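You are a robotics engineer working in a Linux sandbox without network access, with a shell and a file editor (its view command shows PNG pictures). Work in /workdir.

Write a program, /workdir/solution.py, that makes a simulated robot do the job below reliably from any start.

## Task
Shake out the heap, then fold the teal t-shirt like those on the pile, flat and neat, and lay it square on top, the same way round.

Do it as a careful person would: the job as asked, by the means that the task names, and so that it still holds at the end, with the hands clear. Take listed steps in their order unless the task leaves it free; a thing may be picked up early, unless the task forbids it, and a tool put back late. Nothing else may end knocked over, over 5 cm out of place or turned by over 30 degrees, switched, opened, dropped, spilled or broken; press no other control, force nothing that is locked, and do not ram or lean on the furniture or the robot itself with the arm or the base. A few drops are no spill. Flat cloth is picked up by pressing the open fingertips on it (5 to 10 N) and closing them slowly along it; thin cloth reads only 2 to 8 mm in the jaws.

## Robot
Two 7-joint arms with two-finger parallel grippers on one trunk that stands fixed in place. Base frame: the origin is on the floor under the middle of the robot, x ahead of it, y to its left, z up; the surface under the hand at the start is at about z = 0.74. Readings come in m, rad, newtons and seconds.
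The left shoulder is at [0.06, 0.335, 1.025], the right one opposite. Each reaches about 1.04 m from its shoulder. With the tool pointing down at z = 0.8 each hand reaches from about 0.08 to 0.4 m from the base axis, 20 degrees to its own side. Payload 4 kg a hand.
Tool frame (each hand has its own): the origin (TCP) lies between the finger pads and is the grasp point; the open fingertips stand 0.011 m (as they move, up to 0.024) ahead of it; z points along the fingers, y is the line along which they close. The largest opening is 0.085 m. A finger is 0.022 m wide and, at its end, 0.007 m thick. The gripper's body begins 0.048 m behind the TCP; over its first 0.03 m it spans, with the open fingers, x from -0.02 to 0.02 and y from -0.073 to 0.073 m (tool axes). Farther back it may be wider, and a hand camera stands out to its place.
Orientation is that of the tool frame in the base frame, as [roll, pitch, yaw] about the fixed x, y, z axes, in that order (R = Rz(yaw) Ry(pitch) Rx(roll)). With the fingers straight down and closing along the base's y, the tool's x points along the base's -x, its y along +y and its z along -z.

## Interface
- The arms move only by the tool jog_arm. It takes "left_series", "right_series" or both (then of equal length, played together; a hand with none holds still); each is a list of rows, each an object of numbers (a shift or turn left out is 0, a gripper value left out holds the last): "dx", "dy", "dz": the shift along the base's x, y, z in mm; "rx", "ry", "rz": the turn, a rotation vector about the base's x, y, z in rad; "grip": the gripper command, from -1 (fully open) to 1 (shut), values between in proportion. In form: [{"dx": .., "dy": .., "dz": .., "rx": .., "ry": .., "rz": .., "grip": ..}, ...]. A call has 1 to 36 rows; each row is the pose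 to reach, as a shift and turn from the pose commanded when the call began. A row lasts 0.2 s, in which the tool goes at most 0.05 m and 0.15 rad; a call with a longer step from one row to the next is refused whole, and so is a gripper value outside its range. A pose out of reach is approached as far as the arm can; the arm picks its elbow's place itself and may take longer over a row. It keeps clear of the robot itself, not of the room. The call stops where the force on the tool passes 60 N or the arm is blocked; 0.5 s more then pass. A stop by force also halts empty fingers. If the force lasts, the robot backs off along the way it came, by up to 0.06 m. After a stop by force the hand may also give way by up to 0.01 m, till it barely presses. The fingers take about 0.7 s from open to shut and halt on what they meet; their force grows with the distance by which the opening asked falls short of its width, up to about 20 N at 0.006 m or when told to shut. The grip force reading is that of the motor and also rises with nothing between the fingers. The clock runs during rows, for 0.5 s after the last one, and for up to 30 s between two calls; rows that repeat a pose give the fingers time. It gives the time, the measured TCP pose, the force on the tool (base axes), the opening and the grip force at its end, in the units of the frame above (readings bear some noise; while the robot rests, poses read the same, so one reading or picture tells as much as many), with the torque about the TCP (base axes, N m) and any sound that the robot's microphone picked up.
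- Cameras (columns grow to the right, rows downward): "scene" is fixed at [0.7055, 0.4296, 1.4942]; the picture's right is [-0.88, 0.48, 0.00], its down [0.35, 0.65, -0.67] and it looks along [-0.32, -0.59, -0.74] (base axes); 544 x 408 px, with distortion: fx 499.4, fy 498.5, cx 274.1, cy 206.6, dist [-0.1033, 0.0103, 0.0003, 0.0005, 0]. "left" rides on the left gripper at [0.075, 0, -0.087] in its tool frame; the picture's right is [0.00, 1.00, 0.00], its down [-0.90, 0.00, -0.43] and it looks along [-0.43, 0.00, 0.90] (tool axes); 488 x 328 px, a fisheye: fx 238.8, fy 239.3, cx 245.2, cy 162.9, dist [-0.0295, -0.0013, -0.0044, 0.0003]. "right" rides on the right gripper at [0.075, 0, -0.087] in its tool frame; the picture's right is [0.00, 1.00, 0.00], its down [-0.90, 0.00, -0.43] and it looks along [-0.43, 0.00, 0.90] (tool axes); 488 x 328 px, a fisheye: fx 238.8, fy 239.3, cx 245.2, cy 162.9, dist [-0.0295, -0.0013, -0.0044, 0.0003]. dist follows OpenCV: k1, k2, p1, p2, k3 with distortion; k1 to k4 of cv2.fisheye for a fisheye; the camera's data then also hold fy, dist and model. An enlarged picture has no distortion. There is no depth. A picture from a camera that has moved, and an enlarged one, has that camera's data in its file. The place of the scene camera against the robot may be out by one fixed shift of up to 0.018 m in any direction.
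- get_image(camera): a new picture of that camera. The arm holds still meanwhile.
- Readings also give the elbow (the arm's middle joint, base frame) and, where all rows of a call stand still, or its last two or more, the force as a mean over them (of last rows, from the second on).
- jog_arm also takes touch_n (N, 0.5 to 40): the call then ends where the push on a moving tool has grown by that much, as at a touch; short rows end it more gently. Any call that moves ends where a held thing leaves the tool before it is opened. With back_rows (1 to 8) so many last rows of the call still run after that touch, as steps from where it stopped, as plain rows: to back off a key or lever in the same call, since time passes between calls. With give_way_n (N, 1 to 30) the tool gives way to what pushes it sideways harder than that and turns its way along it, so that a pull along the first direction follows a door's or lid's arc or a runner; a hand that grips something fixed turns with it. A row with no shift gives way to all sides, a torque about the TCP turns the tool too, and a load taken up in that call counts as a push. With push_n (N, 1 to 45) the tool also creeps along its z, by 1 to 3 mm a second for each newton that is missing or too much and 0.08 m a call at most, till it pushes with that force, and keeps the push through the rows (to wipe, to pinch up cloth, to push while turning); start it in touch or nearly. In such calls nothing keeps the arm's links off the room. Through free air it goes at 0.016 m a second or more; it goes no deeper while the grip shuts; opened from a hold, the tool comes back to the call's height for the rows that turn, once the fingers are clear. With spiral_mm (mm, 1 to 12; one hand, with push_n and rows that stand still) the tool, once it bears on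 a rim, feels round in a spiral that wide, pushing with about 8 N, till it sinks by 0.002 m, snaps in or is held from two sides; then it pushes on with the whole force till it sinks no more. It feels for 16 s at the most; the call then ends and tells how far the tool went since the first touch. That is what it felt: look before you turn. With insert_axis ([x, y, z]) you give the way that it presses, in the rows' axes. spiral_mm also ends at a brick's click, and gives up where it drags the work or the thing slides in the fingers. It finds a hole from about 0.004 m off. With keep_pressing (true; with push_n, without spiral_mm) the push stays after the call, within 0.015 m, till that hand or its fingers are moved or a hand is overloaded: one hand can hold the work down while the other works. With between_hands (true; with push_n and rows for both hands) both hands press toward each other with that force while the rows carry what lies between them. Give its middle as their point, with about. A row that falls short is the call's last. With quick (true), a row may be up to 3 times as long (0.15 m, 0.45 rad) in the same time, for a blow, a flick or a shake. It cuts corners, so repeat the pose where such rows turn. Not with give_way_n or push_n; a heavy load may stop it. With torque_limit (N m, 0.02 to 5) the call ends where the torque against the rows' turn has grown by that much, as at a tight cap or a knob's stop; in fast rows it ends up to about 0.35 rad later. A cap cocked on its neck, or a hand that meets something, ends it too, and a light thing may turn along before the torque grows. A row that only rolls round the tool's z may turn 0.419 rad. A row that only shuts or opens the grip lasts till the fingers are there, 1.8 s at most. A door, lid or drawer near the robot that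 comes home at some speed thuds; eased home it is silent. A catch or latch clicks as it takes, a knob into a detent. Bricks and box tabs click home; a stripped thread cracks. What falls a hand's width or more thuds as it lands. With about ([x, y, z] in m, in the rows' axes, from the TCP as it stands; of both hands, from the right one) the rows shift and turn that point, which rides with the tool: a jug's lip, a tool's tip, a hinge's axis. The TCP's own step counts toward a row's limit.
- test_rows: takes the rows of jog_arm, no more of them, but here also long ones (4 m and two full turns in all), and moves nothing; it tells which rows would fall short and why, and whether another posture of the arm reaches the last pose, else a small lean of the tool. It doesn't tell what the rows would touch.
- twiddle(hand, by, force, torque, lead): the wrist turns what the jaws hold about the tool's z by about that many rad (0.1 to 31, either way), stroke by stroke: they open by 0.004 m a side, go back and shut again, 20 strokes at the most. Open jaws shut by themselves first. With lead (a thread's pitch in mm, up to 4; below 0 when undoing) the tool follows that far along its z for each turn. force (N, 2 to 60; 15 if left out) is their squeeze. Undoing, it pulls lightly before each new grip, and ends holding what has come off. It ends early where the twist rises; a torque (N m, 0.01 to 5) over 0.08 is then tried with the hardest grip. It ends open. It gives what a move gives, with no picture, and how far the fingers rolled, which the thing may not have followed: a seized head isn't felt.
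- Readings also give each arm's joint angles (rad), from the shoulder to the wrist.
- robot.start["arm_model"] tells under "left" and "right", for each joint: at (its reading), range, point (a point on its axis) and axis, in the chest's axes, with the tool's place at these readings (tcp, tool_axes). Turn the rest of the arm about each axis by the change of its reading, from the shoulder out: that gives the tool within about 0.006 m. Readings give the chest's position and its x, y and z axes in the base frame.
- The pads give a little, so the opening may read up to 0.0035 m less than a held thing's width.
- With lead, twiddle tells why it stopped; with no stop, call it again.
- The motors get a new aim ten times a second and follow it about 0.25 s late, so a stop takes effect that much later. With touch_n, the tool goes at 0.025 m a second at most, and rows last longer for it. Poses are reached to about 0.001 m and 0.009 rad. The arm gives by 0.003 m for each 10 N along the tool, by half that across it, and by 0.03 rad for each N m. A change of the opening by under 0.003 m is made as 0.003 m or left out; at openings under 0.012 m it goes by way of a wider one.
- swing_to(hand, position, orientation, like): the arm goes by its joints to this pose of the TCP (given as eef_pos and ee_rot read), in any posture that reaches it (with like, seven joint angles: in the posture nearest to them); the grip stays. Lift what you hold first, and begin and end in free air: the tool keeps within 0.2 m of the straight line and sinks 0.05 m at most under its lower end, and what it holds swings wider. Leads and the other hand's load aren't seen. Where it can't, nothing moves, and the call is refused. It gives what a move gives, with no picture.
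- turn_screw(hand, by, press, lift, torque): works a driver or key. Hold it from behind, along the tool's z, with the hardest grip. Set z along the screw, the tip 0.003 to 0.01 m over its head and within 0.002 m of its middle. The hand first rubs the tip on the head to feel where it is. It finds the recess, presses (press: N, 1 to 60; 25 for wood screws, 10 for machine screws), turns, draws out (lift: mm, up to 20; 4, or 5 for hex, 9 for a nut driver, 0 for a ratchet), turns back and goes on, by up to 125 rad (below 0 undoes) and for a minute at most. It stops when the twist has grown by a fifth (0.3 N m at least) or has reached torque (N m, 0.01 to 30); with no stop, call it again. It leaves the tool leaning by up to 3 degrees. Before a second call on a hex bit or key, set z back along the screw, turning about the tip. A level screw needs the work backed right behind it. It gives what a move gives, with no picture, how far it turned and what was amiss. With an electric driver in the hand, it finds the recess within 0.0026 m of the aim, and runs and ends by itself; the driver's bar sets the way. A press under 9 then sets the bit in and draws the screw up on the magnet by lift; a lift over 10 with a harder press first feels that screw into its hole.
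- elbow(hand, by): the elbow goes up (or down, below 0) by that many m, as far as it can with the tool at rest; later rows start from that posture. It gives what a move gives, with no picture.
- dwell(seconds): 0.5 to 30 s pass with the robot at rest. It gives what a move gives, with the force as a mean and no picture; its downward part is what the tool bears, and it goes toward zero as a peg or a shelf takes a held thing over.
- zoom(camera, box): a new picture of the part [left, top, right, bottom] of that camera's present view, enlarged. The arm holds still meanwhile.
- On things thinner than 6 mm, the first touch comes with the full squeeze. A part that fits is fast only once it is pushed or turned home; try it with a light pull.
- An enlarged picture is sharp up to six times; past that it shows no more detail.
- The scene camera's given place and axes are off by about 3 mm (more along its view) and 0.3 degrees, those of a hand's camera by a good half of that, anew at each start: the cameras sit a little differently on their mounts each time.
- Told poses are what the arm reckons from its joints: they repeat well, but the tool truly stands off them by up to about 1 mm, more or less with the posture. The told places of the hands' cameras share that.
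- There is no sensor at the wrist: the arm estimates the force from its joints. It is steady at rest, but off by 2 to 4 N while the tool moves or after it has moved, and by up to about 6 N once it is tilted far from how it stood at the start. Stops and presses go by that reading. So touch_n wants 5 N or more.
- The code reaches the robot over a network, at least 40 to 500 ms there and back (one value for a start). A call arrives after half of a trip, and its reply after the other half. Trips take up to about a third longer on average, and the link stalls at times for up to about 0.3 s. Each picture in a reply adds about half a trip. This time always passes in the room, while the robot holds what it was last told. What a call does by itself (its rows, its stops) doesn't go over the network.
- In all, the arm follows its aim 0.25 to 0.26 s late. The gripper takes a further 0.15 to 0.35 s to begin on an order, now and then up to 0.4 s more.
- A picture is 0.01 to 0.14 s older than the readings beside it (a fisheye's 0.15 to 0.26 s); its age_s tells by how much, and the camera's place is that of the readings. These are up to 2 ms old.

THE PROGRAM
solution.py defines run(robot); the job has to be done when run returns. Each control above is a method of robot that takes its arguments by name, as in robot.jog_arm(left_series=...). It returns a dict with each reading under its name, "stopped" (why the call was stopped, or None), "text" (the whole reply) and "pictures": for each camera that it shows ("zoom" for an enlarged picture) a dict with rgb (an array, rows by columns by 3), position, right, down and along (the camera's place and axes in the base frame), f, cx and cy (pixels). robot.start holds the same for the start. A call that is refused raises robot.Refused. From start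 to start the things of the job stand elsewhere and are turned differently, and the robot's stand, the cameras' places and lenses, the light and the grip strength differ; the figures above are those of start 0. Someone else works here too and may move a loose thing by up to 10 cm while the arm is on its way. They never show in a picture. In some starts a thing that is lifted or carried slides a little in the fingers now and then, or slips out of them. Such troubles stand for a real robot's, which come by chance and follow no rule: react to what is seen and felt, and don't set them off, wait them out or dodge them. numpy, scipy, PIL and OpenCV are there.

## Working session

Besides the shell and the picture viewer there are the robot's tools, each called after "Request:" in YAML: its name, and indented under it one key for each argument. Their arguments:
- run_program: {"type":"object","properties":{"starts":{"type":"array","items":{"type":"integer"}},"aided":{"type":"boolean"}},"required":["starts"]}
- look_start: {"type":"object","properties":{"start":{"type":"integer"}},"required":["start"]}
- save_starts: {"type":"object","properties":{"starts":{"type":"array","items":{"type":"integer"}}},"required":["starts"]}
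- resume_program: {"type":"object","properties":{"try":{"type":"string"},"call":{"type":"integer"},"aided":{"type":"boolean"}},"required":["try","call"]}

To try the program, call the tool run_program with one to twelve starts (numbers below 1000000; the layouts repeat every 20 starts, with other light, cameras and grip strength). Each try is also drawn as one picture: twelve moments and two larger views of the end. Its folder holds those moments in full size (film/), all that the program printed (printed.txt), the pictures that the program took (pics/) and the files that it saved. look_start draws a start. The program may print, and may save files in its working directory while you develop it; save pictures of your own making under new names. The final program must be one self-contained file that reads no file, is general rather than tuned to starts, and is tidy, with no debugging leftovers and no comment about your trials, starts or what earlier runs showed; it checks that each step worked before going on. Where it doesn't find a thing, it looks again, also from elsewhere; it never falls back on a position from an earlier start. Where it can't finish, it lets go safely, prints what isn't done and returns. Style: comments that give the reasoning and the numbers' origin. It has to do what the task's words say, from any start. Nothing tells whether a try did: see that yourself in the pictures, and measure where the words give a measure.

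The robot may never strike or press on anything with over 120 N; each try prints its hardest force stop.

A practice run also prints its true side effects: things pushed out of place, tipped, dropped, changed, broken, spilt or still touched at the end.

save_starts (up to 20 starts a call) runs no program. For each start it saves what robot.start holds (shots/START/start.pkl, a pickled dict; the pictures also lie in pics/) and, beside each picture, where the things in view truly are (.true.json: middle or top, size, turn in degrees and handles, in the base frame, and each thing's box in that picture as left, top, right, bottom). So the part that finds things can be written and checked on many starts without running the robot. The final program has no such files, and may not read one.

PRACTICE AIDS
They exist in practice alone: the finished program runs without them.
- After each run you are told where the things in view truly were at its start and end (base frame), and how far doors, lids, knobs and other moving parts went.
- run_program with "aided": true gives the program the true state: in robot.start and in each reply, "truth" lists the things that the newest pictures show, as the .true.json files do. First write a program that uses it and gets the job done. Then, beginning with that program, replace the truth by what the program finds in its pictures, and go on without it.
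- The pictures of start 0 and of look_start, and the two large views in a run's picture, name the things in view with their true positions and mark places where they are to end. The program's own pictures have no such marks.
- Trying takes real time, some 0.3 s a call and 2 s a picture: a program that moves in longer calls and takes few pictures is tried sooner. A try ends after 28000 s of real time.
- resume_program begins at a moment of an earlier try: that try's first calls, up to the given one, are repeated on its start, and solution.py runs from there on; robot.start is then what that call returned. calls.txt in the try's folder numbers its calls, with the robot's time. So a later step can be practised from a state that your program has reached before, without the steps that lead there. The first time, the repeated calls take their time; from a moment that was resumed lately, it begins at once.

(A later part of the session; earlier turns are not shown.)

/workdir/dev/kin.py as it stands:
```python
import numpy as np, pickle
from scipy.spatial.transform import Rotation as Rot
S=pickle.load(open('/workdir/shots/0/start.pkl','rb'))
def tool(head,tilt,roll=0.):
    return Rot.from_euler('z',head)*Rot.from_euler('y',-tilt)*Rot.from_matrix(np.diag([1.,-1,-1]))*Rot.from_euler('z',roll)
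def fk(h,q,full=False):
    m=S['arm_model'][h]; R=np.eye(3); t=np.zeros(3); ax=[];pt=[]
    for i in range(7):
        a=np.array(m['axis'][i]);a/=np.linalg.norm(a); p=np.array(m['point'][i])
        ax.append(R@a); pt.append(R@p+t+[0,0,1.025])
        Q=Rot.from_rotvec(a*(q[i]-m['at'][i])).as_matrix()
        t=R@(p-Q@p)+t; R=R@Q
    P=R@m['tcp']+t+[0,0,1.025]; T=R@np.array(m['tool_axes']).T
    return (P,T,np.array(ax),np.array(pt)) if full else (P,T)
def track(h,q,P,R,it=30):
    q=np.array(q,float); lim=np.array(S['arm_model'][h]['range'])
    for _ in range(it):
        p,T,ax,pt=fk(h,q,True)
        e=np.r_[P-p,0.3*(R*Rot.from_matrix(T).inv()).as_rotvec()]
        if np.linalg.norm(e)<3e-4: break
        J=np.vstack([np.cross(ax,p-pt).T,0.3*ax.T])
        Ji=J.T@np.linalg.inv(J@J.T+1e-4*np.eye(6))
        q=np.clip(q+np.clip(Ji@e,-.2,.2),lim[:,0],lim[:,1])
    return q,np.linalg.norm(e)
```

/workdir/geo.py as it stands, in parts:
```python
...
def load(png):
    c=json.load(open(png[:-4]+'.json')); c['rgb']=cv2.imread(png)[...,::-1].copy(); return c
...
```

```bash
cd /workdir; cat > dev/base.py <<'E'
import numpy as np, cv2, time, json
from scipy.spatial.transform import Rotation as Rot
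HANDS=L,R='left','right'
SIDE={L:1,R:-1}; OTHER={L:R,R:L}
SHOULDER={h:np.array([.06,.335*SIDE[h],1.025]) for h in HANDS}
TZ=0.739
rad=np.radians
def tool(head,tilt=0.,roll=0.):
    return Rot.from_euler('z',head)*Rot.from_euler('y',-tilt)*Rot.from_matrix(np.diag([1.,-1,-1]))*Rot.from_euler('z',roll)
def radial(h,P):
    return np.arctan2(P[1]-SHOULDER[h][1],P[0]-SHOULDER[h][0])
def at(h,P,head=None,tilt=0.,g=None,roll=0.,lim=.69):
    P=np.array(P,float); head=radial(h,P) if head is None else head
    ts=np.arange(tilt,2.3,.02)
    W=P-.3095*np.c_[np.sin(ts)*np.cos(head),np.sin(ts)*np.sin(head),-np.cos(ts)]
    d=np.linalg.norm(W-SHOULDER[h],axis=1)
    t=ts[np.argmax(d<lim)] if d.min()<lim else ts[d.argmin()]
    return P,tool(head,t,roll),g
def gw(w): return 1-2*w/.085
def project(cam,P):
    P=np.asarray(P,float); d=P-np.asarray(cam['position'])
    x=d@np.asarray(cam['right']); y=d@np.asarray(cam['down']); z=d@np.asarray(cam['along'])
    k=cam.get('dist'); m=cam.get('model')
    if m=='fisheye':
        r=np.hypot(x,y)+1e-12; t=np.arctan2(r,z); t2=t*t
        s=t*(1+t2*(k[0]+t2*(k[1]+t2*(k[2]+t2*k[3]))))/r
        u,v=x*s,y*s; ok=t<1.25
    else:
        zz=np.maximum(z,1e-6); u,v=x/zz,y/zz; ok=(z>0)&(u*u+v*v<1.5)
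        if k is not None:
            r2=u*u+v*v; g=1+r2*(k[0]+r2*(k[1]+r2*k[4]))
            u,v=u*g+2*k[2]*u*v+k[3]*(r2+2*u*u), v*g+k[2]*(r2+2*v*v)+2*k[3]*u*v
    U=cam['f']*u+cam['cx']; V=cam.get('fy',cam['f'])*v+cam['cy']
    return np.stack([np.where(ok,U,-1e3),np.where(ok,V,-1e3)],-1)
def sample(cam,P):
    uv=project(cam,P).astype(np.float32)
    return cv2.remap(cam['rgb'],uv[...,0],uv[...,1],cv2.INTER_LINEAR)
RES=.002
GX,GY=np.meshgrid(np.arange(1.1,.1,-RES),np.arange(.3,-1.,-RES),indexing='ij')
def ortho(cam,z): return sample(cam,np.stack([GX,GY,np.full_like(GX,z)],-1))
def teal(im):
    f=cv2.GaussianBlur(im,(0,0),1).astype(np.float32)
    m=(np.minimum(f[...,1],f[...,2])-f[...,0])/(f.sum(-1)+15)>.07
    return cv2.morphologyEx(m.astype(np.uint8),cv2.MORPH_OPEN,np.ones((3,3),np.uint8))>0
class Rig:
    def __init__(s,robot):
        s.r=robot; s.last=robot.start; s.n=0; s.t0=time.time(); print('T0',s.t0); s.truth=robot.start.get('truth')
    def pos(s,h): return np.array(s.last[h+'_eef_pos'])
    def rot(s,h): return Rot.from_euler('xyz',s.last[h+'_ee_rot'])
    def note(s,res,tag=''):
        if 'left_eef_pos' in res: s.last=res
        s.n+=1
        print(s.n,tag,'t=%.1f real=%.0f'%(s.last['clock'],time.time()-s.t0),res.get('stopped') or '',*['%s %s w%.4f F%s'%(h[0],np.round(s.pos(h),3).tolist(),s.last[h+'_width'],s.last[h+'_contact_force']) for h in HANDS],flush=True)
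        extra=[l for l in res['text'].split('\n') if not l.startswith(('clock','left_','right_','chest','truth','left joints','right joints'))]
        if extra: print('    ',extra)
        return res
    def play(s,paths,tag='',**kw):
        n=max(len(p) for p in paths.values())
        for a in range(0,n,36):
            args={}
            for h,p in paths.items():
                p0,R0=s.pos(h),s.rot(h); rows=[]
                for i in range(a,min(n,a+36)):
                    P,Q,g=p[min(i,len(p)-1)]
                    d=(np.array(P)-p0)*1000; r=(Q*R0.inv()).as_rotvec()
                    row=dict(zip(('dx','dy','dz','rx','ry','rz'),map(float,[*d,*r])))
                    if g is not None: row['grip']=float(g)
                    rows.append(row)
                args[h+'_series']=rows
            res=s.note(s.r.jog_arm(**args,**kw),tag+'(%d)'%len(rows))
            if res['stopped']: break
        return res
    def line(s,legs,step=0.045,turn=0.14):
        cur={h:(s.pos(h),s.rot(h)) for l in legs for h in l if h in HANDS}; out={h:[] for h in cur}
        for l in legs:
            tg={}
            for h in cur:
                t=list(l.get(h,(None,)))+[None,None]
                tg[h]=(cur[h][0] if t[0] is None else np.array(t[0],float),cur[h][1] if t[1] is None else t[1],t[2])
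            n=max(l.get('n',1),*[int(np.ceil(max(np.linalg.norm(tg[h][0]-cur[h][0])/l.get('step',step),(tg[h][1]*cur[h][1].inv()).magnitude()/turn))) for h in cur])
            for h in cur:
                rv=(tg[h][1]*cur[h][1].inv()).as_rotvec()
                for i in range(1,n+1):
                    out[h].append((cur[h][0]+(tg[h][0]-cur[h][0])*i/n,Rot.from_rotvec(rv*i/n)*cur[h][1],tg[h][2]))
                cur[h]=tg[h][:2]
        return out
    def go(s,*legs,step=0.045,turn=0.14,tag='go',**kw):
        return s.play(s.line(legs,step,turn),tag,**kw)
    def fast(s,*legs,step=.09,turn=.28,tag='fast'):
        return s.go(*legs,step=step,turn=turn,tag=tag,quick=True)
    def grip(s,hands,gs,**kw):
        return s.play({h:[(s.pos(h),s.rot(h),g) for g in gs] for h in hands},'grip',**kw)
    def pic(s,c):
        res=s.note(s.r.get_image(camera=c),'pic '+c)
        for t in res.get('truth',[]):
            if 'neck' in t: s.tee=t; print('    TRUE',t['own_corners'],t['neck'],t['lies_open'],t['top_z'])
        return res['pictures'][c]
E
cat > dev/e2.py <<'E'
def hang_bottom(g,h):
    o=OTHER[h]; cam=g.pic(o); P=g.pos(h)
    d=P[:2]-cam['position'][:2]; d/=np.linalg.norm(d); n=np.array([-d[1],d[0]])
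    zs=np.arange(P[2],TZ,-.004); us=np.arange(-.16,.16,.004)
    Z,U=np.meshgrid(zs,us,indexing='ij')
    im=sample(cam,np.stack([P[0]+U*n[0],P[1]+U*n[1],Z],-1)); m=teal(im)
    cv2.imwrite('hang%d.png'%g.n,im[...,::-1])
    k,lab,st,_=cv2.connectedComponentsWithStats(m.astype(np.uint8))
    ok=[i for i in range(1,k) if st[i,4]>150]
    if not ok: return P[2]-.6
    i=min(ok,key=lambda i:st[i,1]); return zs[st[i,1]+st[i,3]-1]
def watch(h,y):
    return at(h,[.33,y+SIDE[h]*.38,1.15],head=rad(-65*SIDE[h]),tilt=rad(80),g=-1)
def pinch(g,h,P,head,w=.06):
    g.fast({h:at(h,[P[0],P[1],TZ+.15],head,rad(15),gw(w))},{h:at(h,[P[0],P[1],TZ+.035],head,rad(15)),'step':.06})
    g.go({h:(g.pos(h)-[0,0,.03],)},step=.005,touch_n=6,tag='touch')
    g.grip([h],np.linspace(gw(w),1,7)[1:],push_n=7)
def lowest(g,h,y):
    o=OTHER[h]; s=SIDE[h]
    zb=hang_bottom(g,h); P=g.pos(h); print('hang',P[2]-zb)
    z1=P[2]-(zb-TZ)
    g.fast({h:at(h,[.5,y,z1+.03],tilt=rad(80))},{h:at(h,[.5,y+s*.27,z1-.2],tilt=rad(70)),o:at(o,[.45,y-s*.2,1.08],rad(80*s),rad(45)),'step':.06})
    cam=g.pic(o); g.pic('scene'); im=ortho(cam,TZ+.005); m=teal(im)&(GY>-.33)&(abs(GX-.5)<.25)
    pts=np.c_[GX[m],GY[m]]; t=-s*pts[:,1]; tip=pts[(t>t.max()-.045)].mean(0); print('tip',tip)
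    cv2.circle(im,(int((.3-tip[1])/RES),int((1.1-tip[0])/RES)),4,(255,0,0),-1); cv2.imwrite('tip%d.png'%g.n,im[...,::-1])
    pinch(g,o,tip,rad(80*s))
    g.pic(o)
def run(robot):
    g=Rig(robot); c=g.truth[0]['centre']
    g.fast({R:at(R,[c[0],c[1],1.0]),L:watch(L,-.03)})
    g.go({R:at(R,[c[0],c[1],.81])})
    g.grip([R],[1])
    g.fast({R:at(R,[.5,-.1,1.2],tilt=rad(40))},{R:at(R,[.5,-.03,1.62],tilt=rad(90))},{R:(None,),'n':3})
    lowest(g,R,-.03)
    g.fast({L:at(L,[.5,0,1.2],tilt=rad(45)),R:at(R,[.45,-.35,1.2],tilt=rad(45))},{R:(None,None,-1),'n':4},{L:at(L,[.5,-.17,1.72],tilt=rad(100)),R:watch(R,-.17)},{R:(None,),'n':3})
    lowest(g,L,-.17)
    g.fast({R:at(R,[.5,-.3,1.3],tilt=rad(45)),L:at(L,[.5,.2,1.3],tilt=rad(45))})
    g.pic('scene')
E
cat > dev/fake.py <<'E'
"""Kinematics-only stand-in: catches code errors and unreachable rows before a real run."""
import sys,pickle,numpy as np,json
sys.path.insert(0,'/workdir/dev')
from kin import *
class Fake:
    class Refused(Exception): pass
    def __init__(s,start=0):
        s.start=pickle.load(open(f'/workdir/shots/{start}/start.pkl','rb')); s.start['truth']=json.load(open(f'/workdir/shots/{start}/pics/000_right.true.json'))['things']
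        s.st=dict(s.start); s.q={h:np.array(s.st[h+'_joint angles']) for h in('left','right')}
    def out(s):
        for h in s.q:
            P,T=fk(h,s.q[h]); s.st[h+'_eef_pos']=P.tolist(); s.st[h+'_ee_rot']=Rot.from_matrix(T).as_euler('xyz').tolist(); s.st[h+'_joint angles']=s.q[h].tolist()
        s.st['text']=''; return dict(s.st)
    def jog_arm(s,left_series=None,right_series=None,quick=False,**kw):
        for h,rows in(('left',left_series),('right',right_series)):
            if not rows: continue
            assert len(rows)<=36
            P,T=fk(h,s.q[h]); T=Rot.from_matrix(T); pp,pr=P,T; k=3 if quick else 1; worst=0;qm=0
            for i,r in enumerate(rows):
                p=P+np.array([r.get(a,0) for a in('dx','dy','dz')])/1e3; Q=Rot.from_rotvec([r.get(a,0) for a in('rx','ry','rz')])*T
                assert np.linalg.norm(p-pp)<=.05*k and (Q*pr.inv()).magnitude()<=.15*k,(h,i,np.linalg.norm(p-pp),(Q*pr.inv()).magnitude())
                assert -1<=r.get('grip',0)<=1
                pp,pr=p,Q; s.q[h],e=track(h,s.q[h],p,Q)
                if e>.003: print('   SHORT',h,i,p.round(3),round(e,3),s.q[h].round(2))
        s.st['clock']+=.6+.2*len(left_series or right_series)
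        return s.out()
    def get_image(s,camera):
        o=s.out(); return o
E
cat dev/base.py dev/e2.py > solution.py; mkdir -p /tmp/w; cd /tmp/w; python3 -c "
import sys; sys.path[:0]=['/workdir','/workdir/dev']
import solution,fake; solution.run(fake.Fake())" | cut -c1-150
```

```text
T0 1798170726.4317214
1 fast(10) t=2.6 real=0  l [0.33, 0.351, 1.15] w0.0851 F[0.0, 0.0, 0.0] r [0.494, -0.145, 1.001] w0.0851 F[0.0, 0.0, 0.0]
     ['']
2 go(5) t=4.2 real=0  l [0.33, 0.351, 1.15] w0.0851 F[0.0, 0.0, 0.0] r [0.494, -0.145, 0.81] w0.0851 F[0.0, 0.0, 0.0]
     ['']
3 grip(1) t=5.0 real=0  l [0.33, 0.351, 1.15] w0.0851 F[0.0, 0.0, 0.0] r [0.494, -0.145, 0.81] w0.0851 F[0.0, 0.0, 0.0]
     ['']
4 fast(13) t=8.2 real=0  l [0.33, 0.351, 1.15] w0.0851 F[0.0, 0.0, 0.0] r [0.5, -0.03, 1.62] w0.0851 F[0.0, 0.0, 0.0]
     ['']
5 pic left t=8.2 real=0  l [0.33, 0.351, 1.15] w0.0851 F[0.0, 0.0, 0.0] r [0.5, -0.03, 1.62] w0.0851 F[0.0, 0.0, 0.0]
     ['']
    TRUE [[0.574, -0.175, 0.742], [0.546, -0.16, 0.742], [0.591, -0.064, 0.751], [0.571, -0.097, 0.748]] [0.465, -0.153, 0.836] 0.11 0.902
hang 0.6280000000000006
6 fast(9) t=10.6 real=0  l [0.45, 0.17, 1.08] w0.0851 F[0.0, 0.0, 0.0] r [0.5, -0.3, 1.167] w0.0851 F[0.0, 0.0, 0.0]
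     ['']
7 pic left t=10.6 real=0  l [0.45, 0.17, 1.08] w0.0851 F[0.0, 0.0, 0.0] r [0.5, -0.3, 1.167] w0.0851 F[0.0, 0.0, 0.0]
     ['']
    TRUE [[0.574, -0.175, 0.742], [0.546, -0.16, 0.742], [0.591, -0.064, 0.751], [0.571, -0.097, 0.748]] [0.465, -0.153, 0.836] 0.11 0.902
8 pic scene t=10.6 real=0  l [0.45, 0.17, 1.08] w0.0851 F[0.0, 0.0, 0.0] r [0.5, -0.3, 1.167] w0.0851 F[0.0, 0.0, 0.0]
     ['']
    TRUE [[0.574, -0.175, 0.742], [0.546, -0.16, 0.742], [0.591, -0.064, 0.751], [0.571, -0.097, 0.748]] [0.465, -0.153, 0.836] 0.11 0.902
tip [ 0.51480702 -0.05461053]
9 fast(6) t=12.4 real=1  l [0.515, -0.055, 0.774] w0.0851 F[0.0, 0.0, 0.0] r [0.5, -0.3, 1.167] w0.0851 F[0.0, 0.0, 0.0]
     ['']
10 touch(7) t=14.4 real=1  l [0.515, -0.055, 0.744] w0.0851 F[0.0, 0.0, 0.0] r [0.5, -0.3, 1.167] w0.0851 F[0.0, 0.0, 0.0]
     ['']
11 grip(6) t=16.2 real=1  l [0.515, -0.055, 0.744] w0.0851 F[0.0, 0.0, 0.0] r [0.5, -0.3, 1.167] w0.0851 F[0.0, 0.0, 0.0]
     ['']
12 pic left t=16.2 real=1  l [0.515, -0.055, 0.744] w0.0851 F[0.0, 0.0, 0.0] r [0.5, -0.3, 1.167] w0.0851 F[0.0, 0.0, 0.0]
     ['']
    TRUE [[0.574, -0.175, 0.742], [0.546, -0.16, 0.742], [0.591, -0.064, 0.751], [0.571, -0.097, 0.748]] [0.465, -0.153, 0.836] 0.11 0.902
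13 fast(20) t=20.8 real=1  l [0.5, -0.17, 1.72] w0.0851 F[0.0, 0.0, 0.0] r [0.33, -0.55, 1.15] w0.0851 F[0.0, 0.0, 0.0]
     ['']
14 pic right t=20.8 real=1  l [0.5, -0.17, 1.72] w0.0851 F[0.0, 0.0, 0.0] r [0.33, -0.55, 1.15] w0.0851 F[0.0, 0.0, 0.0]
     ['']
    TRUE [[0.574, -0.175, 0.742], [0.546, -0.16, 0.742], [0.591, -0.064, 0.751], [0.571, -0.097, 0.748]] [0.465, -0.153, 0.836] 0.11 0.902
hang 0.7960000000000007
15 fast(8) t=23.0 real=1  l [0.5, 0.1, 1.335] w0.0851 F[0.0, 0.0, 0.0] r [0.45, -0.37, 1.08] w0.0851 F[0.0, 0.0, 0.0]
     ['']
16 pic right t=23.0 real=1  l [0.5, 0.1, 1.335] w0.0851 F[0.0, 0.0, 0.0] r [0.45, -0.37, 1.08] w0.0851 F[0.0, 0.0, 0.0]
     ['']
    TRUE [[0.574, -0.175, 0.742], [0.546, -0.16, 0.742], [0.591, -0.064, 0.751], [0.571, -0.097, 0.748]] [0.465, -0.153, 0.836] 0.11 0.902
17 pic scene t=23.0 real=1  l [0.5, 0.1, 1.335] w0.0851 F[0.0, 0.0, 0.0] r [0.45, -0.37, 1.08] w0.0851 F[0.0, 0.0, 0.0]
     ['']
    TRUE [[0.574, -0.175, 0.742], [0.546, -0.16, 0.742], [0.591, -0.064, 0.751], [0.571, -0.097, 0.748]] [0.465, -0.153, 0.836] 0.11 0.902
tip [ 0.5157659  -0.26895674]
18 fast(5) t=24.6 real=1  l [0.5, 0.1, 1.335] w0.0851 F[0.0, 0.0, 0.0] r [0.516, -0.269, 0.774] w0.0851 F[0.0, 0.0, 0.0]
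     ['']
19 touch(7) t=26.6 real=1  l [0.5, 0.1, 1.335] w0.0851 F[0.0, 0.0, 0.0] r [0.516, -0.269, 0.744] w0.0851 F[0.0, 0.0, 0.0]
     ['']
20 grip(6) t=28.4 real=1  l [0.5, 0.1, 1.335] w0.0851 F[0.0, 0.0, 0.0] r [0.516, -0.269, 0.744] w0.0851 F[0.0, 0.0, 0.0]
     ['']
21 pic right t=28.4 real=1  l [0.5, 0.1, 1.335] w0.0851 F[0.0, 0.0, 0.0] r [0.516, -0.269, 0.744] w0.0851 F[0.0, 0.0, 0.0]
     ['']
    TRUE [[0.574, -0.175, 0.742], [0.546, -0.16, 0.742], [0.591, -0.064, 0.751], [0.571, -0.097, 0.748]] [0.465, -0.153, 0.836] 0.11 0.902
22 fast(7) t=30.4 real=1  l [0.5, 0.2, 1.3] w0.0851 F[0.0, 0.0, 0.0] r [0.5, -0.3, 1.3] w0.0851 F[0.0, 0.0, 0.0]
     ['']
23 pic scene t=30.4 real=1  l [0.5, 0.2, 1.3] w0.0851 F[0.0, 0.0, 0.0] r [0.5, -0.3, 1.3] w0.0851 F[0.0, 0.0, 0.0]
     ['']
    TRUE [[0.574, -0.175, 0.742], [0.546, -0.16, 0.742], [0.591, -0.064, 0.751], [0.571, -0.097, 0.748]] [0.465, -0.153, 0.836] 0.11 0.902
```

Request:
run_program:
  starts: [0,1,2]
  aided: true

```text
start 0: the program ran to its end; ended at 50 s after 23 calls; force stops 0; side effects: tee is still touched; picture: runs/004_start0/film.png
truly, at the start (base frame, m): teal t-shirt middle [0.494, -0.145, 0.793], its own corners (two of the hem, then the upper outer ends) [[0.574, -0.175, 0.742], [0.546, -0.16, 0.742], [0.591, -0.064, 0.751], [0.571, -0.097, 0.748]], the middle of its top edge [0.465, -0.153, 0.836], 11% lying open
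truly, at the end (base frame, m): teal t-shirt middle [0.523, -0.041, 1.082], its own corners (two of the hem, then the upper outer ends) [[0.498, 0.13, 0.987], [0.553, 0.208, 1.206], [0.469, 0.054, 0.786], [0.511, -0.299, 1.244]], the middle of its top edge [0.524, -0.249, 0.96], 16% lying open
, -0.169, 1.716] w0.0045 F[3.0, 0.0, 0.4] r [0.331, -0.55, 1.15] w0.0851 F[-3.1, 1.2, 1.2]
14 pic right t=31.8 real=338  l [0.5, -0.169, 1.716] w0.0045 F[3.0, 0.0, 0.4] r [0.331, -0.55, 1.15] w0.0851 F[-3.1, 1.2, 1.2]
     ['taken']
    TRUE [[0.47, -0.115, 1.452], [0.529, -0.141, 1.701], [0.54, -0.206, 1.22], [0.601, -0.164, 1.088]] [0.476, -0.227, 1.122] 0.07 1.754
hang 0.6280000000000006
15 fast(10) t=35.2 real=361  l [0.499, 0.101, 1.167] w0.0045 F[2.1, -0.8, -0.3] r [0.449, -0.37, 1.08] w0.0851 F[-1.9, 0.4, -0.7]
16 pic right t=35.2 real=363  l [0.499, 0.101, 1.167] w0.0045 F[2.1, -0.8, -0.3] r [0.449, -0.37, 1.08] w0.0851 F[-1.9, 0.4, -0.7]
     ['taken']
    TRUE [[0.46, 0.078, 0.873], [0.53, 0.135, 1.108], [0.469, -0.166, 0.786], [0.572, -0.206, 0.741]] [0.433, -0.21, 0.752] 0.2 1.186
17 pic scene t=35.2 real=364  l [0.499, 0.101, 1.167] w0.0045 F[2.1, -0.8, -0.3] r [0.449, -0.37, 1.08] w0.0851 F[-1.9, 0.4, -0.7]
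     ['taken']
    TRUE [[0.48, 0.05, 0.872], [0.53, 0.135, 1.109], [0.469, -0.166, 0.786], [0.572, -0.206, 0.741]] [0.433, -0.21, 0.752] 0.19 1.186
tip [ 0.52229104 -0.19348181]
18 fast(5) t=37.4 real=378  l [0.5, 0.1, 1.167] w0.0045 F[1.0, -1.1, 2.0] r [0.522, -0.194, 0.774] w0.0599 F[-1.5, -0.6, 0.4]
19 touch(7) t=39.1 real=389 stopped in row 5 (right hand): the force on the tool changed by as much as was asked; the commanded pose now lies on the row's line, as far along as the tool got l [0.5, 0.1, 1.167] w0.0045 F[1.2, -1.2, 2.0] r [0.523, -0.194, 0.762] w0.0605 F[-2.0, -0.2, 2.1]
     ["stopped in row 5 (right hand): the force on the tool changed by as much as was asked; the commanded pose now lies on the row's line, as far along as the tool got"]
20 grip(6) t=47.1 real=436  l [0.499, 0.1, 1.167] w0.0045 F[1.2, -1.3, 2.0] r [0.523, -0.193, 0.767] w0.0028 F[-1.3, 0.0, 7.6]
21 pic right t=47.1 real=438  l [0.499, 0.1, 1.167] w0.0045 F[1.2, -1.3, 2.0] r [0.523, -0.193, 0.767] w0.0028 F[-1.3, 0.0, 7.6]
     ['taken']
    TRUE [[0.474, 0.054, 0.872], [0.53, 0.134, 1.108], [0.481, -0.172, 0.78], [0.546, -0.201, 0.741]] [0.441, -0.219, 0.747] 0.19 1.186
22 fast(7) t=49.6 real=456  l [0.5, 0.201, 1.3] w0.0039 F[0.8, -1.3, 0.9] r [0.5, -0.3, 1.296] w0.0025 F[-2.6, -1.2, -1.3]
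23 pic scene t=49.6 real=458  l [0.5, 0.201, 1.3] w0.0039 F[0.8, -1.3, 0.9] r [0.5, -0.3, 1.296] w0.0025 F[-2.6, -1.2, -1.3]
     ['taken']
    TRUE [[0.506, 0.132, 0.986], [0.556, 0.21, 1.207], [0.478, 0.056, 0.786], [0.511, -0.3, 1.244]] [0.525, -0.25, 0.96] 0.16 1.31

start 1: the program ran to its end; ended at 51 s after 23 calls; force stops 0; side effects: tee is still touched; picture: runs/004_start1/film.png
truly, at the start (base frame, m): teal t-shirt middle [0.506, -0.135, 0.793], its own corners (two of the hem, then the upper outer ends) [[0.426, -0.105, 0.742], [0.454, -0.119, 0.742], [0.409, -0.216, 0.751], [0.429, -0.183, 0.748]], the middle of its top edge [0.535, -0.127, 0.836], 11% lying open
truly, at the end (base frame, m): teal t-shirt middle [0.538, -0.106, 1.165], its own corners (two of the hem, then the upper outer ends) [[0.5, 0.205, 1.206], [0.541, 0.132, 0.96], [0.558, -0.285, 1.122], [0.515, -0.205, 0.959]], the middle of its top edge [0.487, -0.292, 1.266], 18% lying open
 F[0.8, 2.3, -0.2] r [0.33, -0.551, 1.15] w0.0853 F[-1.4, 0.7, -3.6]
14 pic right t=33.3 real=370  l [0.499, -0.168, 1.716] w0.0047 F[0.8, 2.3, -0.2] r [0.33, -0.551, 1.15] w0.0853 F[-1.4, 0.7, -3.6]
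     ['taken']
    TRUE [[0.521, -0.162, 1.692], [0.572, -0.13, 1.442], [0.569, -0.138, 1.1], [0.524, -0.11, 1.245]] [0.505, -0.236, 1.14] 0.06 1.754
hang 0.6040000000000005
15 fast(10) t=40.0 real=418  l [0.5, 0.1, 1.144] w0.0047 F[-0.2, 1.0, -0.6] r [0.45, -0.369, 1.081] w0.0853 F[0.0, -0.6, -0.7]
16 pic right t=40.0 real=420  l [0.5, 0.1, 1.144] w0.0047 F[-0.2, 1.0, -0.6] r [0.45, -0.369, 1.081] w0.0853 F[0.0, -0.6, -0.7]
     ['taken']
    TRUE [[0.517, 0.113, 1.067], [0.485, 0.146, 0.832], [0.557, -0.178, 0.741], [0.553, -0.029, 0.741]] [0.521, -0.254, 0.752] 0.18 1.161
17 pic scene t=40.0 real=422  l [0.5, 0.1, 1.144] w0.0047 F[-0.2, 1.0, -0.6] r [0.45, -0.369, 1.081] w0.0853 F[0.0, -0.6, -0.7]
     ['taken']
    TRUE [[0.518, 0.113, 1.067], [0.495, 0.111, 0.825], [0.557, -0.178, 0.741], [0.553, -0.029, 0.741]] [0.521, -0.254, 0.752] 0.18 1.161
tip [ 0.5412033  -0.23331868]
18 fast(5) t=42.1 real=433  l [0.5, 0.099, 1.143] w0.0047 F[-0.6, 1.5, -0.3] r [0.541, -0.233, 0.774] w0.0603 F[0.4, -1.6, -0.3]
19 touch(7) t=43.6 real=442 stopped in row 5 (right hand): the force on the tool changed by as much as was asked; the commanded pose now lies on the row's line, as far along as the tool got l [0.499, 0.099, 1.143] w0.0047 F[-0.5, 0.6, -0.6] r [0.543, -0.234, 0.766] w0.0512 F[0.3, -1.1, 2.6]
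     ["stopped in row 5 (right hand): the force on the tool changed by as much as was asked; the commanded pose now lies on the row's line, as far along as the tool got"]
20 grip(6) t=47.1 real=469  l [0.499, 0.099, 1.143] w0.0047 F[-0.5, 0.5, -0.7] r [0.542, -0.234, 0.769] w0.0083 F[2.1, -2.1, 7.1]
21 pic right t=47.1 real=471  l [0.499, 0.099, 1.143] w0.0047 F[-0.5, 0.5, -0.7] r [0.542, -0.234, 0.769] w0.0083 F[2.1, -2.1, 7.1]
     ['taken']
    TRUE [[0.518, 0.113, 1.067], [0.501, 0.118, 0.823], [0.556, -0.175, 0.741], [0.553, -0.029, 0.741]] [0.525, -0.255, 0.751] 0.17 1.161
22 fast(6) t=50.5 real=497  l [0.5, 0.2, 1.3] w0.0047 F[-0.5, 0.0, -1.3] r [0.499, -0.301, 1.295] w0.0068 F[1.0, 0.9, -2.0]
23 pic scene t=50.5 real=498  l [0.5, 0.2, 1.3] w0.0047 F[-0.5, 0.0, -1.3] r [0.499, -0.301, 1.295] w0.0068 F[1.0, 0.9, -2.0]
     ['taken']
    TRUE [[0.5, 0.205, 1.206], [0.541, 0.132, 0.96], [0.558, -0.286, 1.122], [0.514, -0.206, 0.959]] [0.487, -0.292, 1.266] 0.18 1.312

start 2: the program crashed; ended at 15 s after 8 calls; force stops 0; side effects: tee is still touched; picture: runs/004_start2/film.png
truly, at the start (base frame, m): teal t-shirt middle [0.498, -0.122, 0.78], its own corners (two of the hem, then the upper outer ends) [[0.372, -0.118, 0.742], [0.519, -0.111, 0.741], [0.4, -0.244, 0.741], [0.42, -0.058, 0.741]], the middle of its top edge [0.633, -0.152, 0.743], 13% lying open
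truly, at the end (base frame, m): teal t-shirt middle [0.549, -0.278, 1.095], its own corners (two of the hem, then the upper outer ends) [[0.539, -0.287, 0.977], [0.575, -0.251, 1.129], [0.539, -0.286, 0.935], [0.501, -0.218, 0.884]], the middle of its top edge [0.608, -0.224, 0.95], 8% lying open
T0 1798170767.60473
1 fast(10) t=2.9 real=3  l [0.33, 0.35, 1.151] w0.0852 F[4.4, -1.9, 0.6] r [0.499, -0.122, 1.0] w0.0852 F[-0.2, 0.2, 1.1]
2 go(5) t=4.4 real=10  l [0.331, 0.35, 1.15] w0.0852 F[4.1, -1.7, 0.3] r [0.497, -0.122, 0.81] w0.0852 F[1.3, 0.2, 1.4]
3 grip(1) t=7.5 real=57  l [0.331, 0.35, 1.151] w0.0852 F[4.1, -1.8, 0.4] r [0.497, -0.122, 0.81] w0.0172 F[0.9, -0.6, 3.5]
4 fast(13) t=11.7 real=127  l [0.331, 0.35, 1.15] w0.0852 F[4.1, -1.6, 0.1] r [0.5, -0.029, 1.62] w0.0164 F[-0.3, 0.4, -0.3]
5 pic left t=11.7 real=129  l [0.331, 0.35, 1.15] w0.0852 F[4.1, -1.6, 0.1] r [0.5, -0.029, 1.62] w0.0164 F[-0.3, 0.4, -0.3]
     ['taken']
    TRUE [[0.551, 0.034, 1.402], [0.56, 0.056, 1.562], [0.552, 0.014, 1.367], [0.478, 0.078, 1.311]] [0.601, 0.094, 1.392] 0.09 1.678
hang 0.6760000000000006
6 fast(8) t=14.9 real=171  l [0.45, 0.17, 1.08] w0.0852 F[2.0, -0.2, 0.5] r [0.5, -0.299, 1.215] w0.0160 F[0.4, 1.5, -1.8]
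7 pic left t=14.9 real=174  l [0.45, 0.17, 1.08] w0.0852 F[2.0, -0.2, 0.5] r [0.5, -0.299, 1.215] w0.0160 F[0.4, 1.5, -1.8]
     ['taken']
    TRUE [[0.538, -0.296, 0.977], [0.574, -0.254, 1.128], [0.536, -0.296, 0.935], [0.502, -0.248, 0.884]] [0.607, -0.235, 0.947] 0.07 1.256
8 pic scene t=14.9 real=175  l [0.45, 0.17, 1.08] w0.0852 F[2.0, -0.2, 0.5] r [0.5, -0.299, 1.215] w0.0160 F[0.4, 1.5, -1.8]
     ['taken']
    TRUE [[0.539, -0.29, 0.977], [0.574, -0.252, 1.129], [0.538, -0.288, 0.935], [0.503, -0.232, 0.884]] [0.608, -0.227, 0.949] 0.07 1.256
Traceback (most recent call last):
  File "solution.py", line 131, in run
    lowest(g,R,-.03)
    ~~~~~~^^^^^^^^^^
  File "solution.py", line 121, in lowest
    pts=np.c_[GX[m],GY[m]]; t=-s*pts[:,1]; tip=pts[(t>t.max()-.045)].mean(0); print('tip',tip)
                                                      ~~~~~^^
ValueError: zero-size array to reduction operation maximum which has no identity
```

```bash
cd /workdir; for d in runs/004_* runs/005_* runs/006_*; do echo $d; cat $d/printed.txt | cut -c1-220; done
```

```text
runs/004_start0
T0 1798170767.9789453
1 fast(10) t=2.7 real=3  l [0.33, 0.35, 1.15] w0.0851 F[3.0, -1.1, 0.2] r [0.495, -0.145, 1.0] w0.0851 F[0.0, -1.5, 1.6]
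2 go(5) t=4.3 real=13  l [0.33, 0.35, 1.15] w0.0851 F[2.9, -0.9, 0.6] r [0.494, -0.146, 0.811] w0.0851 F[-1.3, 0.8, 2.1]
3 grip(1) t=7.9 real=77  l [0.33, 0.35, 1.15] w0.0851 F[2.9, -1.0, 0.4] r [0.494, -0.146, 0.812] w0.0140 F[-0.4, 0.7, 3.2]
4 fast(13) t=12.8 real=151  l [0.33, 0.35, 1.15] w0.0851 F[2.8, -0.7, 0.2] r [0.499, -0.03, 1.619] w0.0129 F[-5.0, 0.0, -1.2]
5 pic left t=12.8 real=154  l [0.33, 0.35, 1.15] w0.0851 F[2.8, -0.7, 0.2] r [0.499, -0.03, 1.619] w0.0129 F[-5.0, 0.0, -1.2]
     ['taken']
    TRUE [[0.598, -0.013, 1.058], [0.579, 0.039, 1.094], [0.597, 0.007, 1.512], [0.594, 0.009, 1.49]] [0.513, -0.023, 1.591] 0.06 1.677
hang 0.5680000000000005
6 fast(10) t=16.7 real=195  l [0.45, 0.17, 1.08] w0.0851 F[3.9, -0.2, 0.2] r [0.5, -0.3, 1.106] w0.0123 F[-3.7, -2.3, -0.6]
7 pic left t=16.7 real=197  l [0.45, 0.17, 1.08] w0.0851 F[3.9, -0.2, 0.2] r [0.5, -0.3, 1.106] w0.0123 F[-3.7, -2.3, -0.6]
     ['taken']
    TRUE [[0.589, -0.059, 0.749], [0.612, -0.058, 0.767], [0.593, -0.313, 0.978], [0.594, -0.311, 0.958]] [0.505, -0.301, 1.075] 0.17 1.146
8 pic scene t=16.7 real=200  l [0.45, 0.17, 1.08] w0.0851 F[3.9, -0.2, 0.2] r [0.5, -0.3, 1.106] w0.0123 F[-3.7, -2.3, -0.6]
     ['taken']
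    TRUE [[0.589, -0.059, 0.749], [0.612, -0.058, 0.767], [0.595, -0.309, 0.979], [0.596, -0.307, 0.959]] [0.505, -0.301, 1.075] 0.16 1.146
tip [ 0.52535408 -0.05679394]
9 fast(6) t=19.4 real=221  l [0.524, -0.056, 0.774] w0.0605 F[0.2, -1.2, 0.5] r [0.5, -0.3, 1.107] w0.0123 F[-3.3, -2.1, -0.9]
10 touch(7) t=20.9 real=233 stopped in row 5 (left hand): the force on the tool changed by as much as was asked; the commanded pose now lies on the row's line, as far along as the tool got l [0.525, -0.057, 0.765] w0.059
     ["stopped in row 5 (left hand): the force on the tool changed by as much as was asked; the commanded pose now lies on the row's line, as far along as the tool got"]
11 grip(6) t=25.1 real=274  l [0.525, -0.057, 0.769] w0.0048 F[-3.4, -1.6, 7.8] r [0.5, -0.3, 1.107] w0.0123 F[-3.4, -1.9, -0.7]
12 pic left t=25.1 real=276  l [0.525, -0.057, 0.769] w0.0048 F[-3.4, -1.6, 7.8] r [0.5, -0.3, 1.107] w0.0123 F[-3.4, -1.9, -0.7]
     ['taken']
    TRUE [[0.589, -0.058, 0.746], [0.604, -0.058, 0.759], [0.593, -0.312, 0.978], [0.594, -0.31, 0.958]] [0.506, -0.301, 1.075] 0.16 1.146
13 fast(19) t=31.8 real=335  l [0.5, -0.169, 1.716] w0.0045 F[3.0, 0.0, 0.4] r [0.331, -0.55, 1.15] w0.0851 F[-3.1, 1.2, 1.2]
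14 pic right t=31.8 real=338  l [0.5, -0.169, 1.716] w0.0045 F[3.0, 0.0, 0.4] r [0.331, -0.55, 1.15] w0.0851 F[-3.1, 1.2, 1.2]
     ['taken']
    TRUE [[0.47, -0.115, 1.452], [0.529, -0.141, 1.701], [0.54, -0.206, 1.22], [0.601, -0.164, 1.088]] [0.476, -0.227, 1.122] 0.07 1.754
hang 0.6280000000000006
15 fast(10) t=35.2 real=361  l [0.499, 0.101, 1.167] w0.0045 F[2.1, -0.8, -0.3] r [0.449, -0.37, 1.08] w0.0851 F[-1.9, 0.4, -0.7]
16 pic right t=35.2 real=363  l [0.499, 0.101, 1.167] w0.0045 F[2.1, -0.8, -0.3] r [0.449, -0.37, 1.08] w0.0851 F[-1.9, 0.4, -0.7]
     ['taken']
    TRUE [[0.46, 0.078, 0.873], [0.53, 0.135, 1.108], [0.469, -0.166, 0.786], [0.572, -0.206, 0.741]] [0.433, -0.21, 0.752] 0.2 1.186
17 pic scene t=35.2 real=364  l [0.499, 0.101, 1.167] w0.0045 F[2.1, -0.8, -0.3] r [0.449, -0.37, 1.08] w0.0851 F[-1.9, 0.4, -0.7]
     ['taken']
    TRUE [[0.48, 0.05, 0.872], [0.53, 0.135, 1.109], [0.469, -0.166, 0.786], [0.572, -0.206, 0.741]] [0.433, -0.21, 0.752] 0.19 1.186
tip [ 0.52229104 -0.19348181]
18 fast(5) t=37.4 real=378  l [0.5, 0.1, 1.167] w0.0045 F[1.0, -1.1, 2.0] r [0.522, -0.194, 0.774] w0.0599 F[-1.5, -0.6, 0.4]
19 touch(7) t=39.1 real=389 stopped in row 5 (right hand): the force on the tool changed by as much as was asked; the commanded pose now lies on the row's line, as far along as the tool got l [0.5, 0.1, 1.167] w0.0045 F[
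     ["stopped in row 5 (right hand): the force on the tool changed by as much as was asked; the commanded pose now lies on the row's line, as far along as the tool got"]
20 grip(6) t=47.1 real=436  l [0.499, 0.1, 1.167] w0.0045 F[1.2, -1.3, 2.0] r [0.523, -0.193, 0.767] w0.0028 F[-1.3, 0.0, 7.6]
21 pic right t=47.1 real=438  l [0.499, 0.1, 1.167] w0.0045 F[1.2, -1.3, 2.0] r [0.523, -0.193, 0.767] w0.0028 F[-1.3, 0.0, 7.6]
     ['taken']
    TRUE [[0.474, 0.054, 0.872], [0.53, 0.134, 1.108], [0.481, -0.172, 0.78], [0.546, -0.201, 0.741]] [0.441, -0.219, 0.747] 0.19 1.186
22 fast(7) t=49.6 real=456  l [0.5, 0.201, 1.3] w0.0039 F[0.8, -1.3, 0.9] r [0.5, -0.3, 1.296] w0.0025 F[-2.6, -1.2, -1.3]
23 pic scene t=49.6 real=458  l [0.5, 0.201, 1.3] w0.0039 F[0.8, -1.3, 0.9] r [0.5, -0.3, 1.296] w0.0025 F[-2.6, -1.2, -1.3]
     ['taken']
    TRUE [[0.506, 0.132, 0.986], [0.556, 0.21, 1.207], [0.478, 0.056, 0.786], [0.511, -0.3, 1.244]] [0.525, -0.25, 0.96] 0.16 1.31
runs/004_start1
T0 1798170767.9645867
1 fast(10) t=2.7 real=2  l [0.33, 0.35, 1.15] w0.0853 F[2.1, 2.5, 1.8] r [0.506, -0.135, 1.0] w0.0853 F[1.0, -1.3, -0.4]
2 go(5) t=4.5 real=15  l [0.33, 0.35, 1.15] w0.0853 F[1.3, 2.3, 1.5] r [0.506, -0.136, 0.81] w0.0853 F[0.4, -2.0, 1.5]
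3 grip(1) t=8.9 real=92  l [0.33, 0.35, 1.15] w0.0853 F[1.2, 2.1, 1.7] r [0.506, -0.135, 0.811] w0.0127 F[-1.3, -0.8, 2.6]
4 fast(13) t=13.2 real=165  l [0.33, 0.35, 1.15] w0.0853 F[1.4, 2.1, 1.3] r [0.5, -0.03, 1.619] w0.0120 F[0.2, 2.8, -3.8]
5 pic left t=13.2 real=168  l [0.33, 0.35, 1.15] w0.0853 F[1.4, 2.1, 1.3] r [0.5, -0.03, 1.619] w0.0120 F[0.2, 2.8, -3.8]
     ['taken']
    TRUE [[0.511, 0.0, 1.09], [0.602, -0.028, 1.16], [0.531, -0.024, 1.445], [0.525, -0.033, 1.412]] [0.509, -0.019, 1.648] 0.07 1.678
hang 0.5200000000000005
6 fast(10) t=18.3 real=223  l [0.43, 0.199, 1.092] w0.0853 F[1.4, 2.8, 1.0] r [0.5, -0.241, 1.108] w0.0117 F[1.5, 3.1, -2.4]
     ['right hand out of reach, approached as far as the arm can: row 9 (row 9: joint 4 at its end (1 is at the shoulder); short by 0.018 m and 0.035 rad)']
7 pic left t=18.3 real=225  l [0.43, 0.199, 1.092] w0.0853 F[1.4, 2.8, 1.0] r [0.5, -0.241, 1.108] w0.0117 F[1.5, 3.1, -2.4]
     ['taken']
    TRUE [[0.482, -0.006, 0.742], [0.622, -0.073, 0.742], [0.521, -0.234, 0.921], [0.504, -0.237, 0.892]] [0.523, -0.234, 1.131] 0.15 1.164
8 pic scene t=18.3 real=227  l [0.43, 0.199, 1.092] w0.0853 F[1.4, 2.8, 1.0] r [0.5, -0.241, 1.108] w0.0117 F[1.5, 3.1, -2.4]
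     ['taken']
    TRUE [[0.482, -0.006, 0.742], [0.622, -0.073, 0.742], [0.52, -0.234, 0.921], [0.504, -0.238, 0.892]] [0.523, -0.233, 1.131] 0.15 1.164
tip [0.5228823  0.01969834]
9 fast(6) t=20.9 real=255  l [0.523, 0.02, 0.774] w0.0603 F[0.1, 1.1, -0.7] r [0.5, -0.241, 1.108] w0.0117 F[1.2, 3.6, -2.2]
10 touch(7) t=22.4 real=269 stopped in row 5 (left hand): the force on the tool changed by as much as was asked; the commanded pose now lies on the row's line, as far along as the tool got l [0.523, 0.02, 0.766] w0.0603 
     ["stopped in row 5 (left hand): the force on the tool changed by as much as was asked; the commanded pose now lies on the row's line, as far along as the tool got"]
11 grip(6) t=26.4 real=305  l [0.524, 0.02, 0.77] w0.0057 F[0.1, 0.8, 7.3] r [0.5, -0.241, 1.108] w0.0117 F[1.4, 3.5, -1.6]
12 pic left t=26.4 real=308  l [0.524, 0.02, 0.77] w0.0057 F[0.1, 0.8, 7.3] r [0.5, -0.241, 1.108] w0.0117 F[1.4, 3.5, -1.6]
     ['taken']
    TRUE [[0.498, -0.002, 0.742], [0.622, -0.073, 0.742], [0.521, -0.234, 0.921], [0.504, -0.238, 0.892]] [0.523, -0.233, 1.131] 0.15 1.164
13 fast(19) t=33.3 real=367  l [0.499, -0.168, 1.716] w0.0047 F[0.8, 2.3, -0.2] r [0.33, -0.551, 1.15] w0.0853 F[-1.4, 0.7, -3.6]
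14 pic right t=33.3 real=370  l [0.499, -0.168, 1.716] w0.0047 F[0.8, 2.3, -0.2] r [0.33, -0.551, 1.15] w0.0853 F[-1.4, 0.7, -3.6]
     ['taken']
    TRUE [[0.521, -0.162, 1.692], [0.572, -0.13, 1.442], [0.569, -0.138, 1.1], [0.524, -0.11, 1.245]] [0.505, -0.236, 1.14] 0.06 1.754
hang 0.6040000000000005
15 fast(10) t=40.0 real=418  l [0.5, 0.1, 1.144] w0.0047 F[-0.2, 1.0, -0.6] r [0.45, -0.369, 1.081] w0.0853 F[0.0, -0.6, -0.7]
16 pic right t=40.0 real=420  l [0.5, 0.1, 1.144] w0.0047 F[-0.2, 1.0, -0.6] r [0.45, -0.369, 1.081] w0.0853 F[0.0, -0.6, -0.7]
     ['taken']
    TRUE [[0.517, 0.113, 1.067], [0.485, 0.146, 0.832], [0.557, -0.178, 0.741], [0.553, -0.029, 0.741]] [0.521, -0.254, 0.752] 0.18 1.161
17 pic scene t=40.0 real=422  l [0.5, 0.1, 1.144] w0.0047 F[-0.2, 1.0, -0.6] r [0.45, -0.369, 1.081] w0.0853 F[0.0, -0.6, -0.7]
     ['taken']
    TRUE [[0.518, 0.113, 1.067], [0.495, 0.111, 0.825], [0.557, -0.178, 0.741], [0.553, -0.029, 0.741]] [0.521, -0.254, 0.752] 0.18 1.161
tip [ 0.5412033  -0.23331868]
18 fast(5) t=42.1 real=433  l [0.5, 0.099, 1.143] w0.0047 F[-0.6, 1.5, -0.3] r [0.541, -0.233, 0.774] w0.0603 F[0.4, -1.6, -0.3]
19 touch(7) t=43.6 real=442 stopped in row 5 (right hand): the force on the tool changed by as much as was asked; the commanded pose now lies on the row's line, as far along as the tool got l [0.499, 0.099, 1.143] w0.004
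     ["stopped in row 5 (right hand): the force on the tool changed by as much as was asked; the commanded pose now lies on the row's line, as far along as the tool got"]
20 grip(6) t=47.1 real=469  l [0.499, 0.099, 1.143] w0.0047 F[-0.5, 0.5, -0.7] r [0.542, -0.234, 0.769] w0.0083 F[2.1, -2.1, 7.1]
21 pic right t=47.1 real=471  l [0.499, 0.099, 1.143] w0.0047 F[-0.5, 0.5, -0.7] r [0.542, -0.234, 0.769] w0.0083 F[2.1, -2.1, 7.1]
     ['taken']
    TRUE [[0.518, 0.113, 1.067], [0.501, 0.118, 0.823], [0.556, -0.175, 0.741], [0.553, -0.029, 0.741]] [0.525, -0.255, 0.751] 0.17 1.161
22 fast(6) t=50.5 real=497  l [0.5, 0.2, 1.3] w0.0047 F[-0.5, 0.0, -1.3] r [0.499, -0.301, 1.295] w0.0068 F[1.0, 0.9, -2.0]
23 pic scene t=50.5 real=498  l [0.5, 0.2, 1.3] w0.0047 F[-0.5, 0.0, -1.3] r [0.499, -0.301, 1.295] w0.0068 F[1.0, 0.9, -2.0]
     ['taken']
    TRUE [[0.5, 0.205, 1.206], [0.541, 0.132, 0.96], [0.558, -0.286, 1.122], [0.514, -0.206, 0.959]] [0.487, -0.292, 1.266] 0.18 1.312
runs/004_start2
T0 1798170767.60473
1 fast(10) t=2.9 real=3  l [0.33, 0.35, 1.151] w0.0852 F[4.4, -1.9, 0.6] r [0.499, -0.122, 1.0] w0.0852 F[-0.2, 0.2, 1.1]
2 go(5) t=4.4 real=10  l [0.331, 0.35, 1.15] w0.0852 F[4.1, -1.7, 0.3] r [0.497, -0.122, 0.81] w0.0852 F[1.3, 0.2, 1.4]
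3 grip(1) t=7.5 real=57  l [0.331, 0.35, 1.151] w0.0852 F[4.1, -1.8, 0.4] r [0.497, -0.122, 0.81] w0.0172 F[0.9, -0.6, 3.5]
4 fast(13) t=11.7 real=127  l [0.331, 0.35, 1.15] w0.0852 F[4.1, -1.6, 0.1] r [0.5, -0.029, 1.62] w0.0164 F[-0.3, 0.4, -0.3]
5 pic left t=11.7 real=129  l [0.331, 0.35, 1.15] w0.0852 F[4.1, -1.6, 0.1] r [0.5, -0.029, 1.62] w0.0164 F[-0.3, 0.4, -0.3]
     ['taken']
    TRUE [[0.551, 0.034, 1.402], [0.56, 0.056, 1.562], [0.552, 0.014, 1.367], [0.478, 0.078, 1.311]] [0.601, 0.094, 1.392] 0.09 1.678
hang 0.6760000000000006
6 fast(8) t=14.9 real=171  l [0.45, 0.17, 1.08] w0.0852 F[2.0, -0.2, 0.5] r [0.5, -0.299, 1.215] w0.0160 F[0.4, 1.5, -1.8]
7 pic left t=14.9 real=174  l [0.45, 0.17, 1.08] w0.0852 F[2.0, -0.2, 0.5] r [0.5, -0.299, 1.215] w0.0160 F[0.4, 1.5, -1.8]
     ['taken']
    TRUE [[0.538, -0.296, 0.977], [0.574, -0.254, 1.128], [0.536, -0.296, 0.935], [0.502, -0.248, 0.884]] [0.607, -0.235, 0.947] 0.07 1.256
8 pic scene t=14.9 real=175  l [0.45, 0.17, 1.08] w0.0852 F[2.0, -0.2, 0.5] r [0.5, -0.299, 1.215] w0.0160 F[0.4, 1.5, -1.8]
     ['taken']
    TRUE [[0.539, -0.29, 0.977], [0.574, -0.252, 1.129], [0.538, -0.288, 0.935], [0.503, -0.232, 0.884]] [0.608, -0.227, 0.949] 0.07 1.256
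Traceback (most recent call last):
  File "solution.py", line 131, in run
    lowest(g,R,-.03)
    ~~~~~~^^^^^^^^^^
  File "solution.py", line 121, in lowest
    pts=np.c_[GX[m],GY[m]]; t=-s*pts[:,1]; tip=pts[(t>t.max()-.045)].mean(0); print('tip',tip)
                                                      ~~~~~^^
ValueError: zero-size array to reduction operation maximum which has no identity
runs/005_*
runs/006_*cat: 'runs/005_*/printed.txt': No such file or directory
cat: 'runs/006_*/printed.txt': No such file or directory
```

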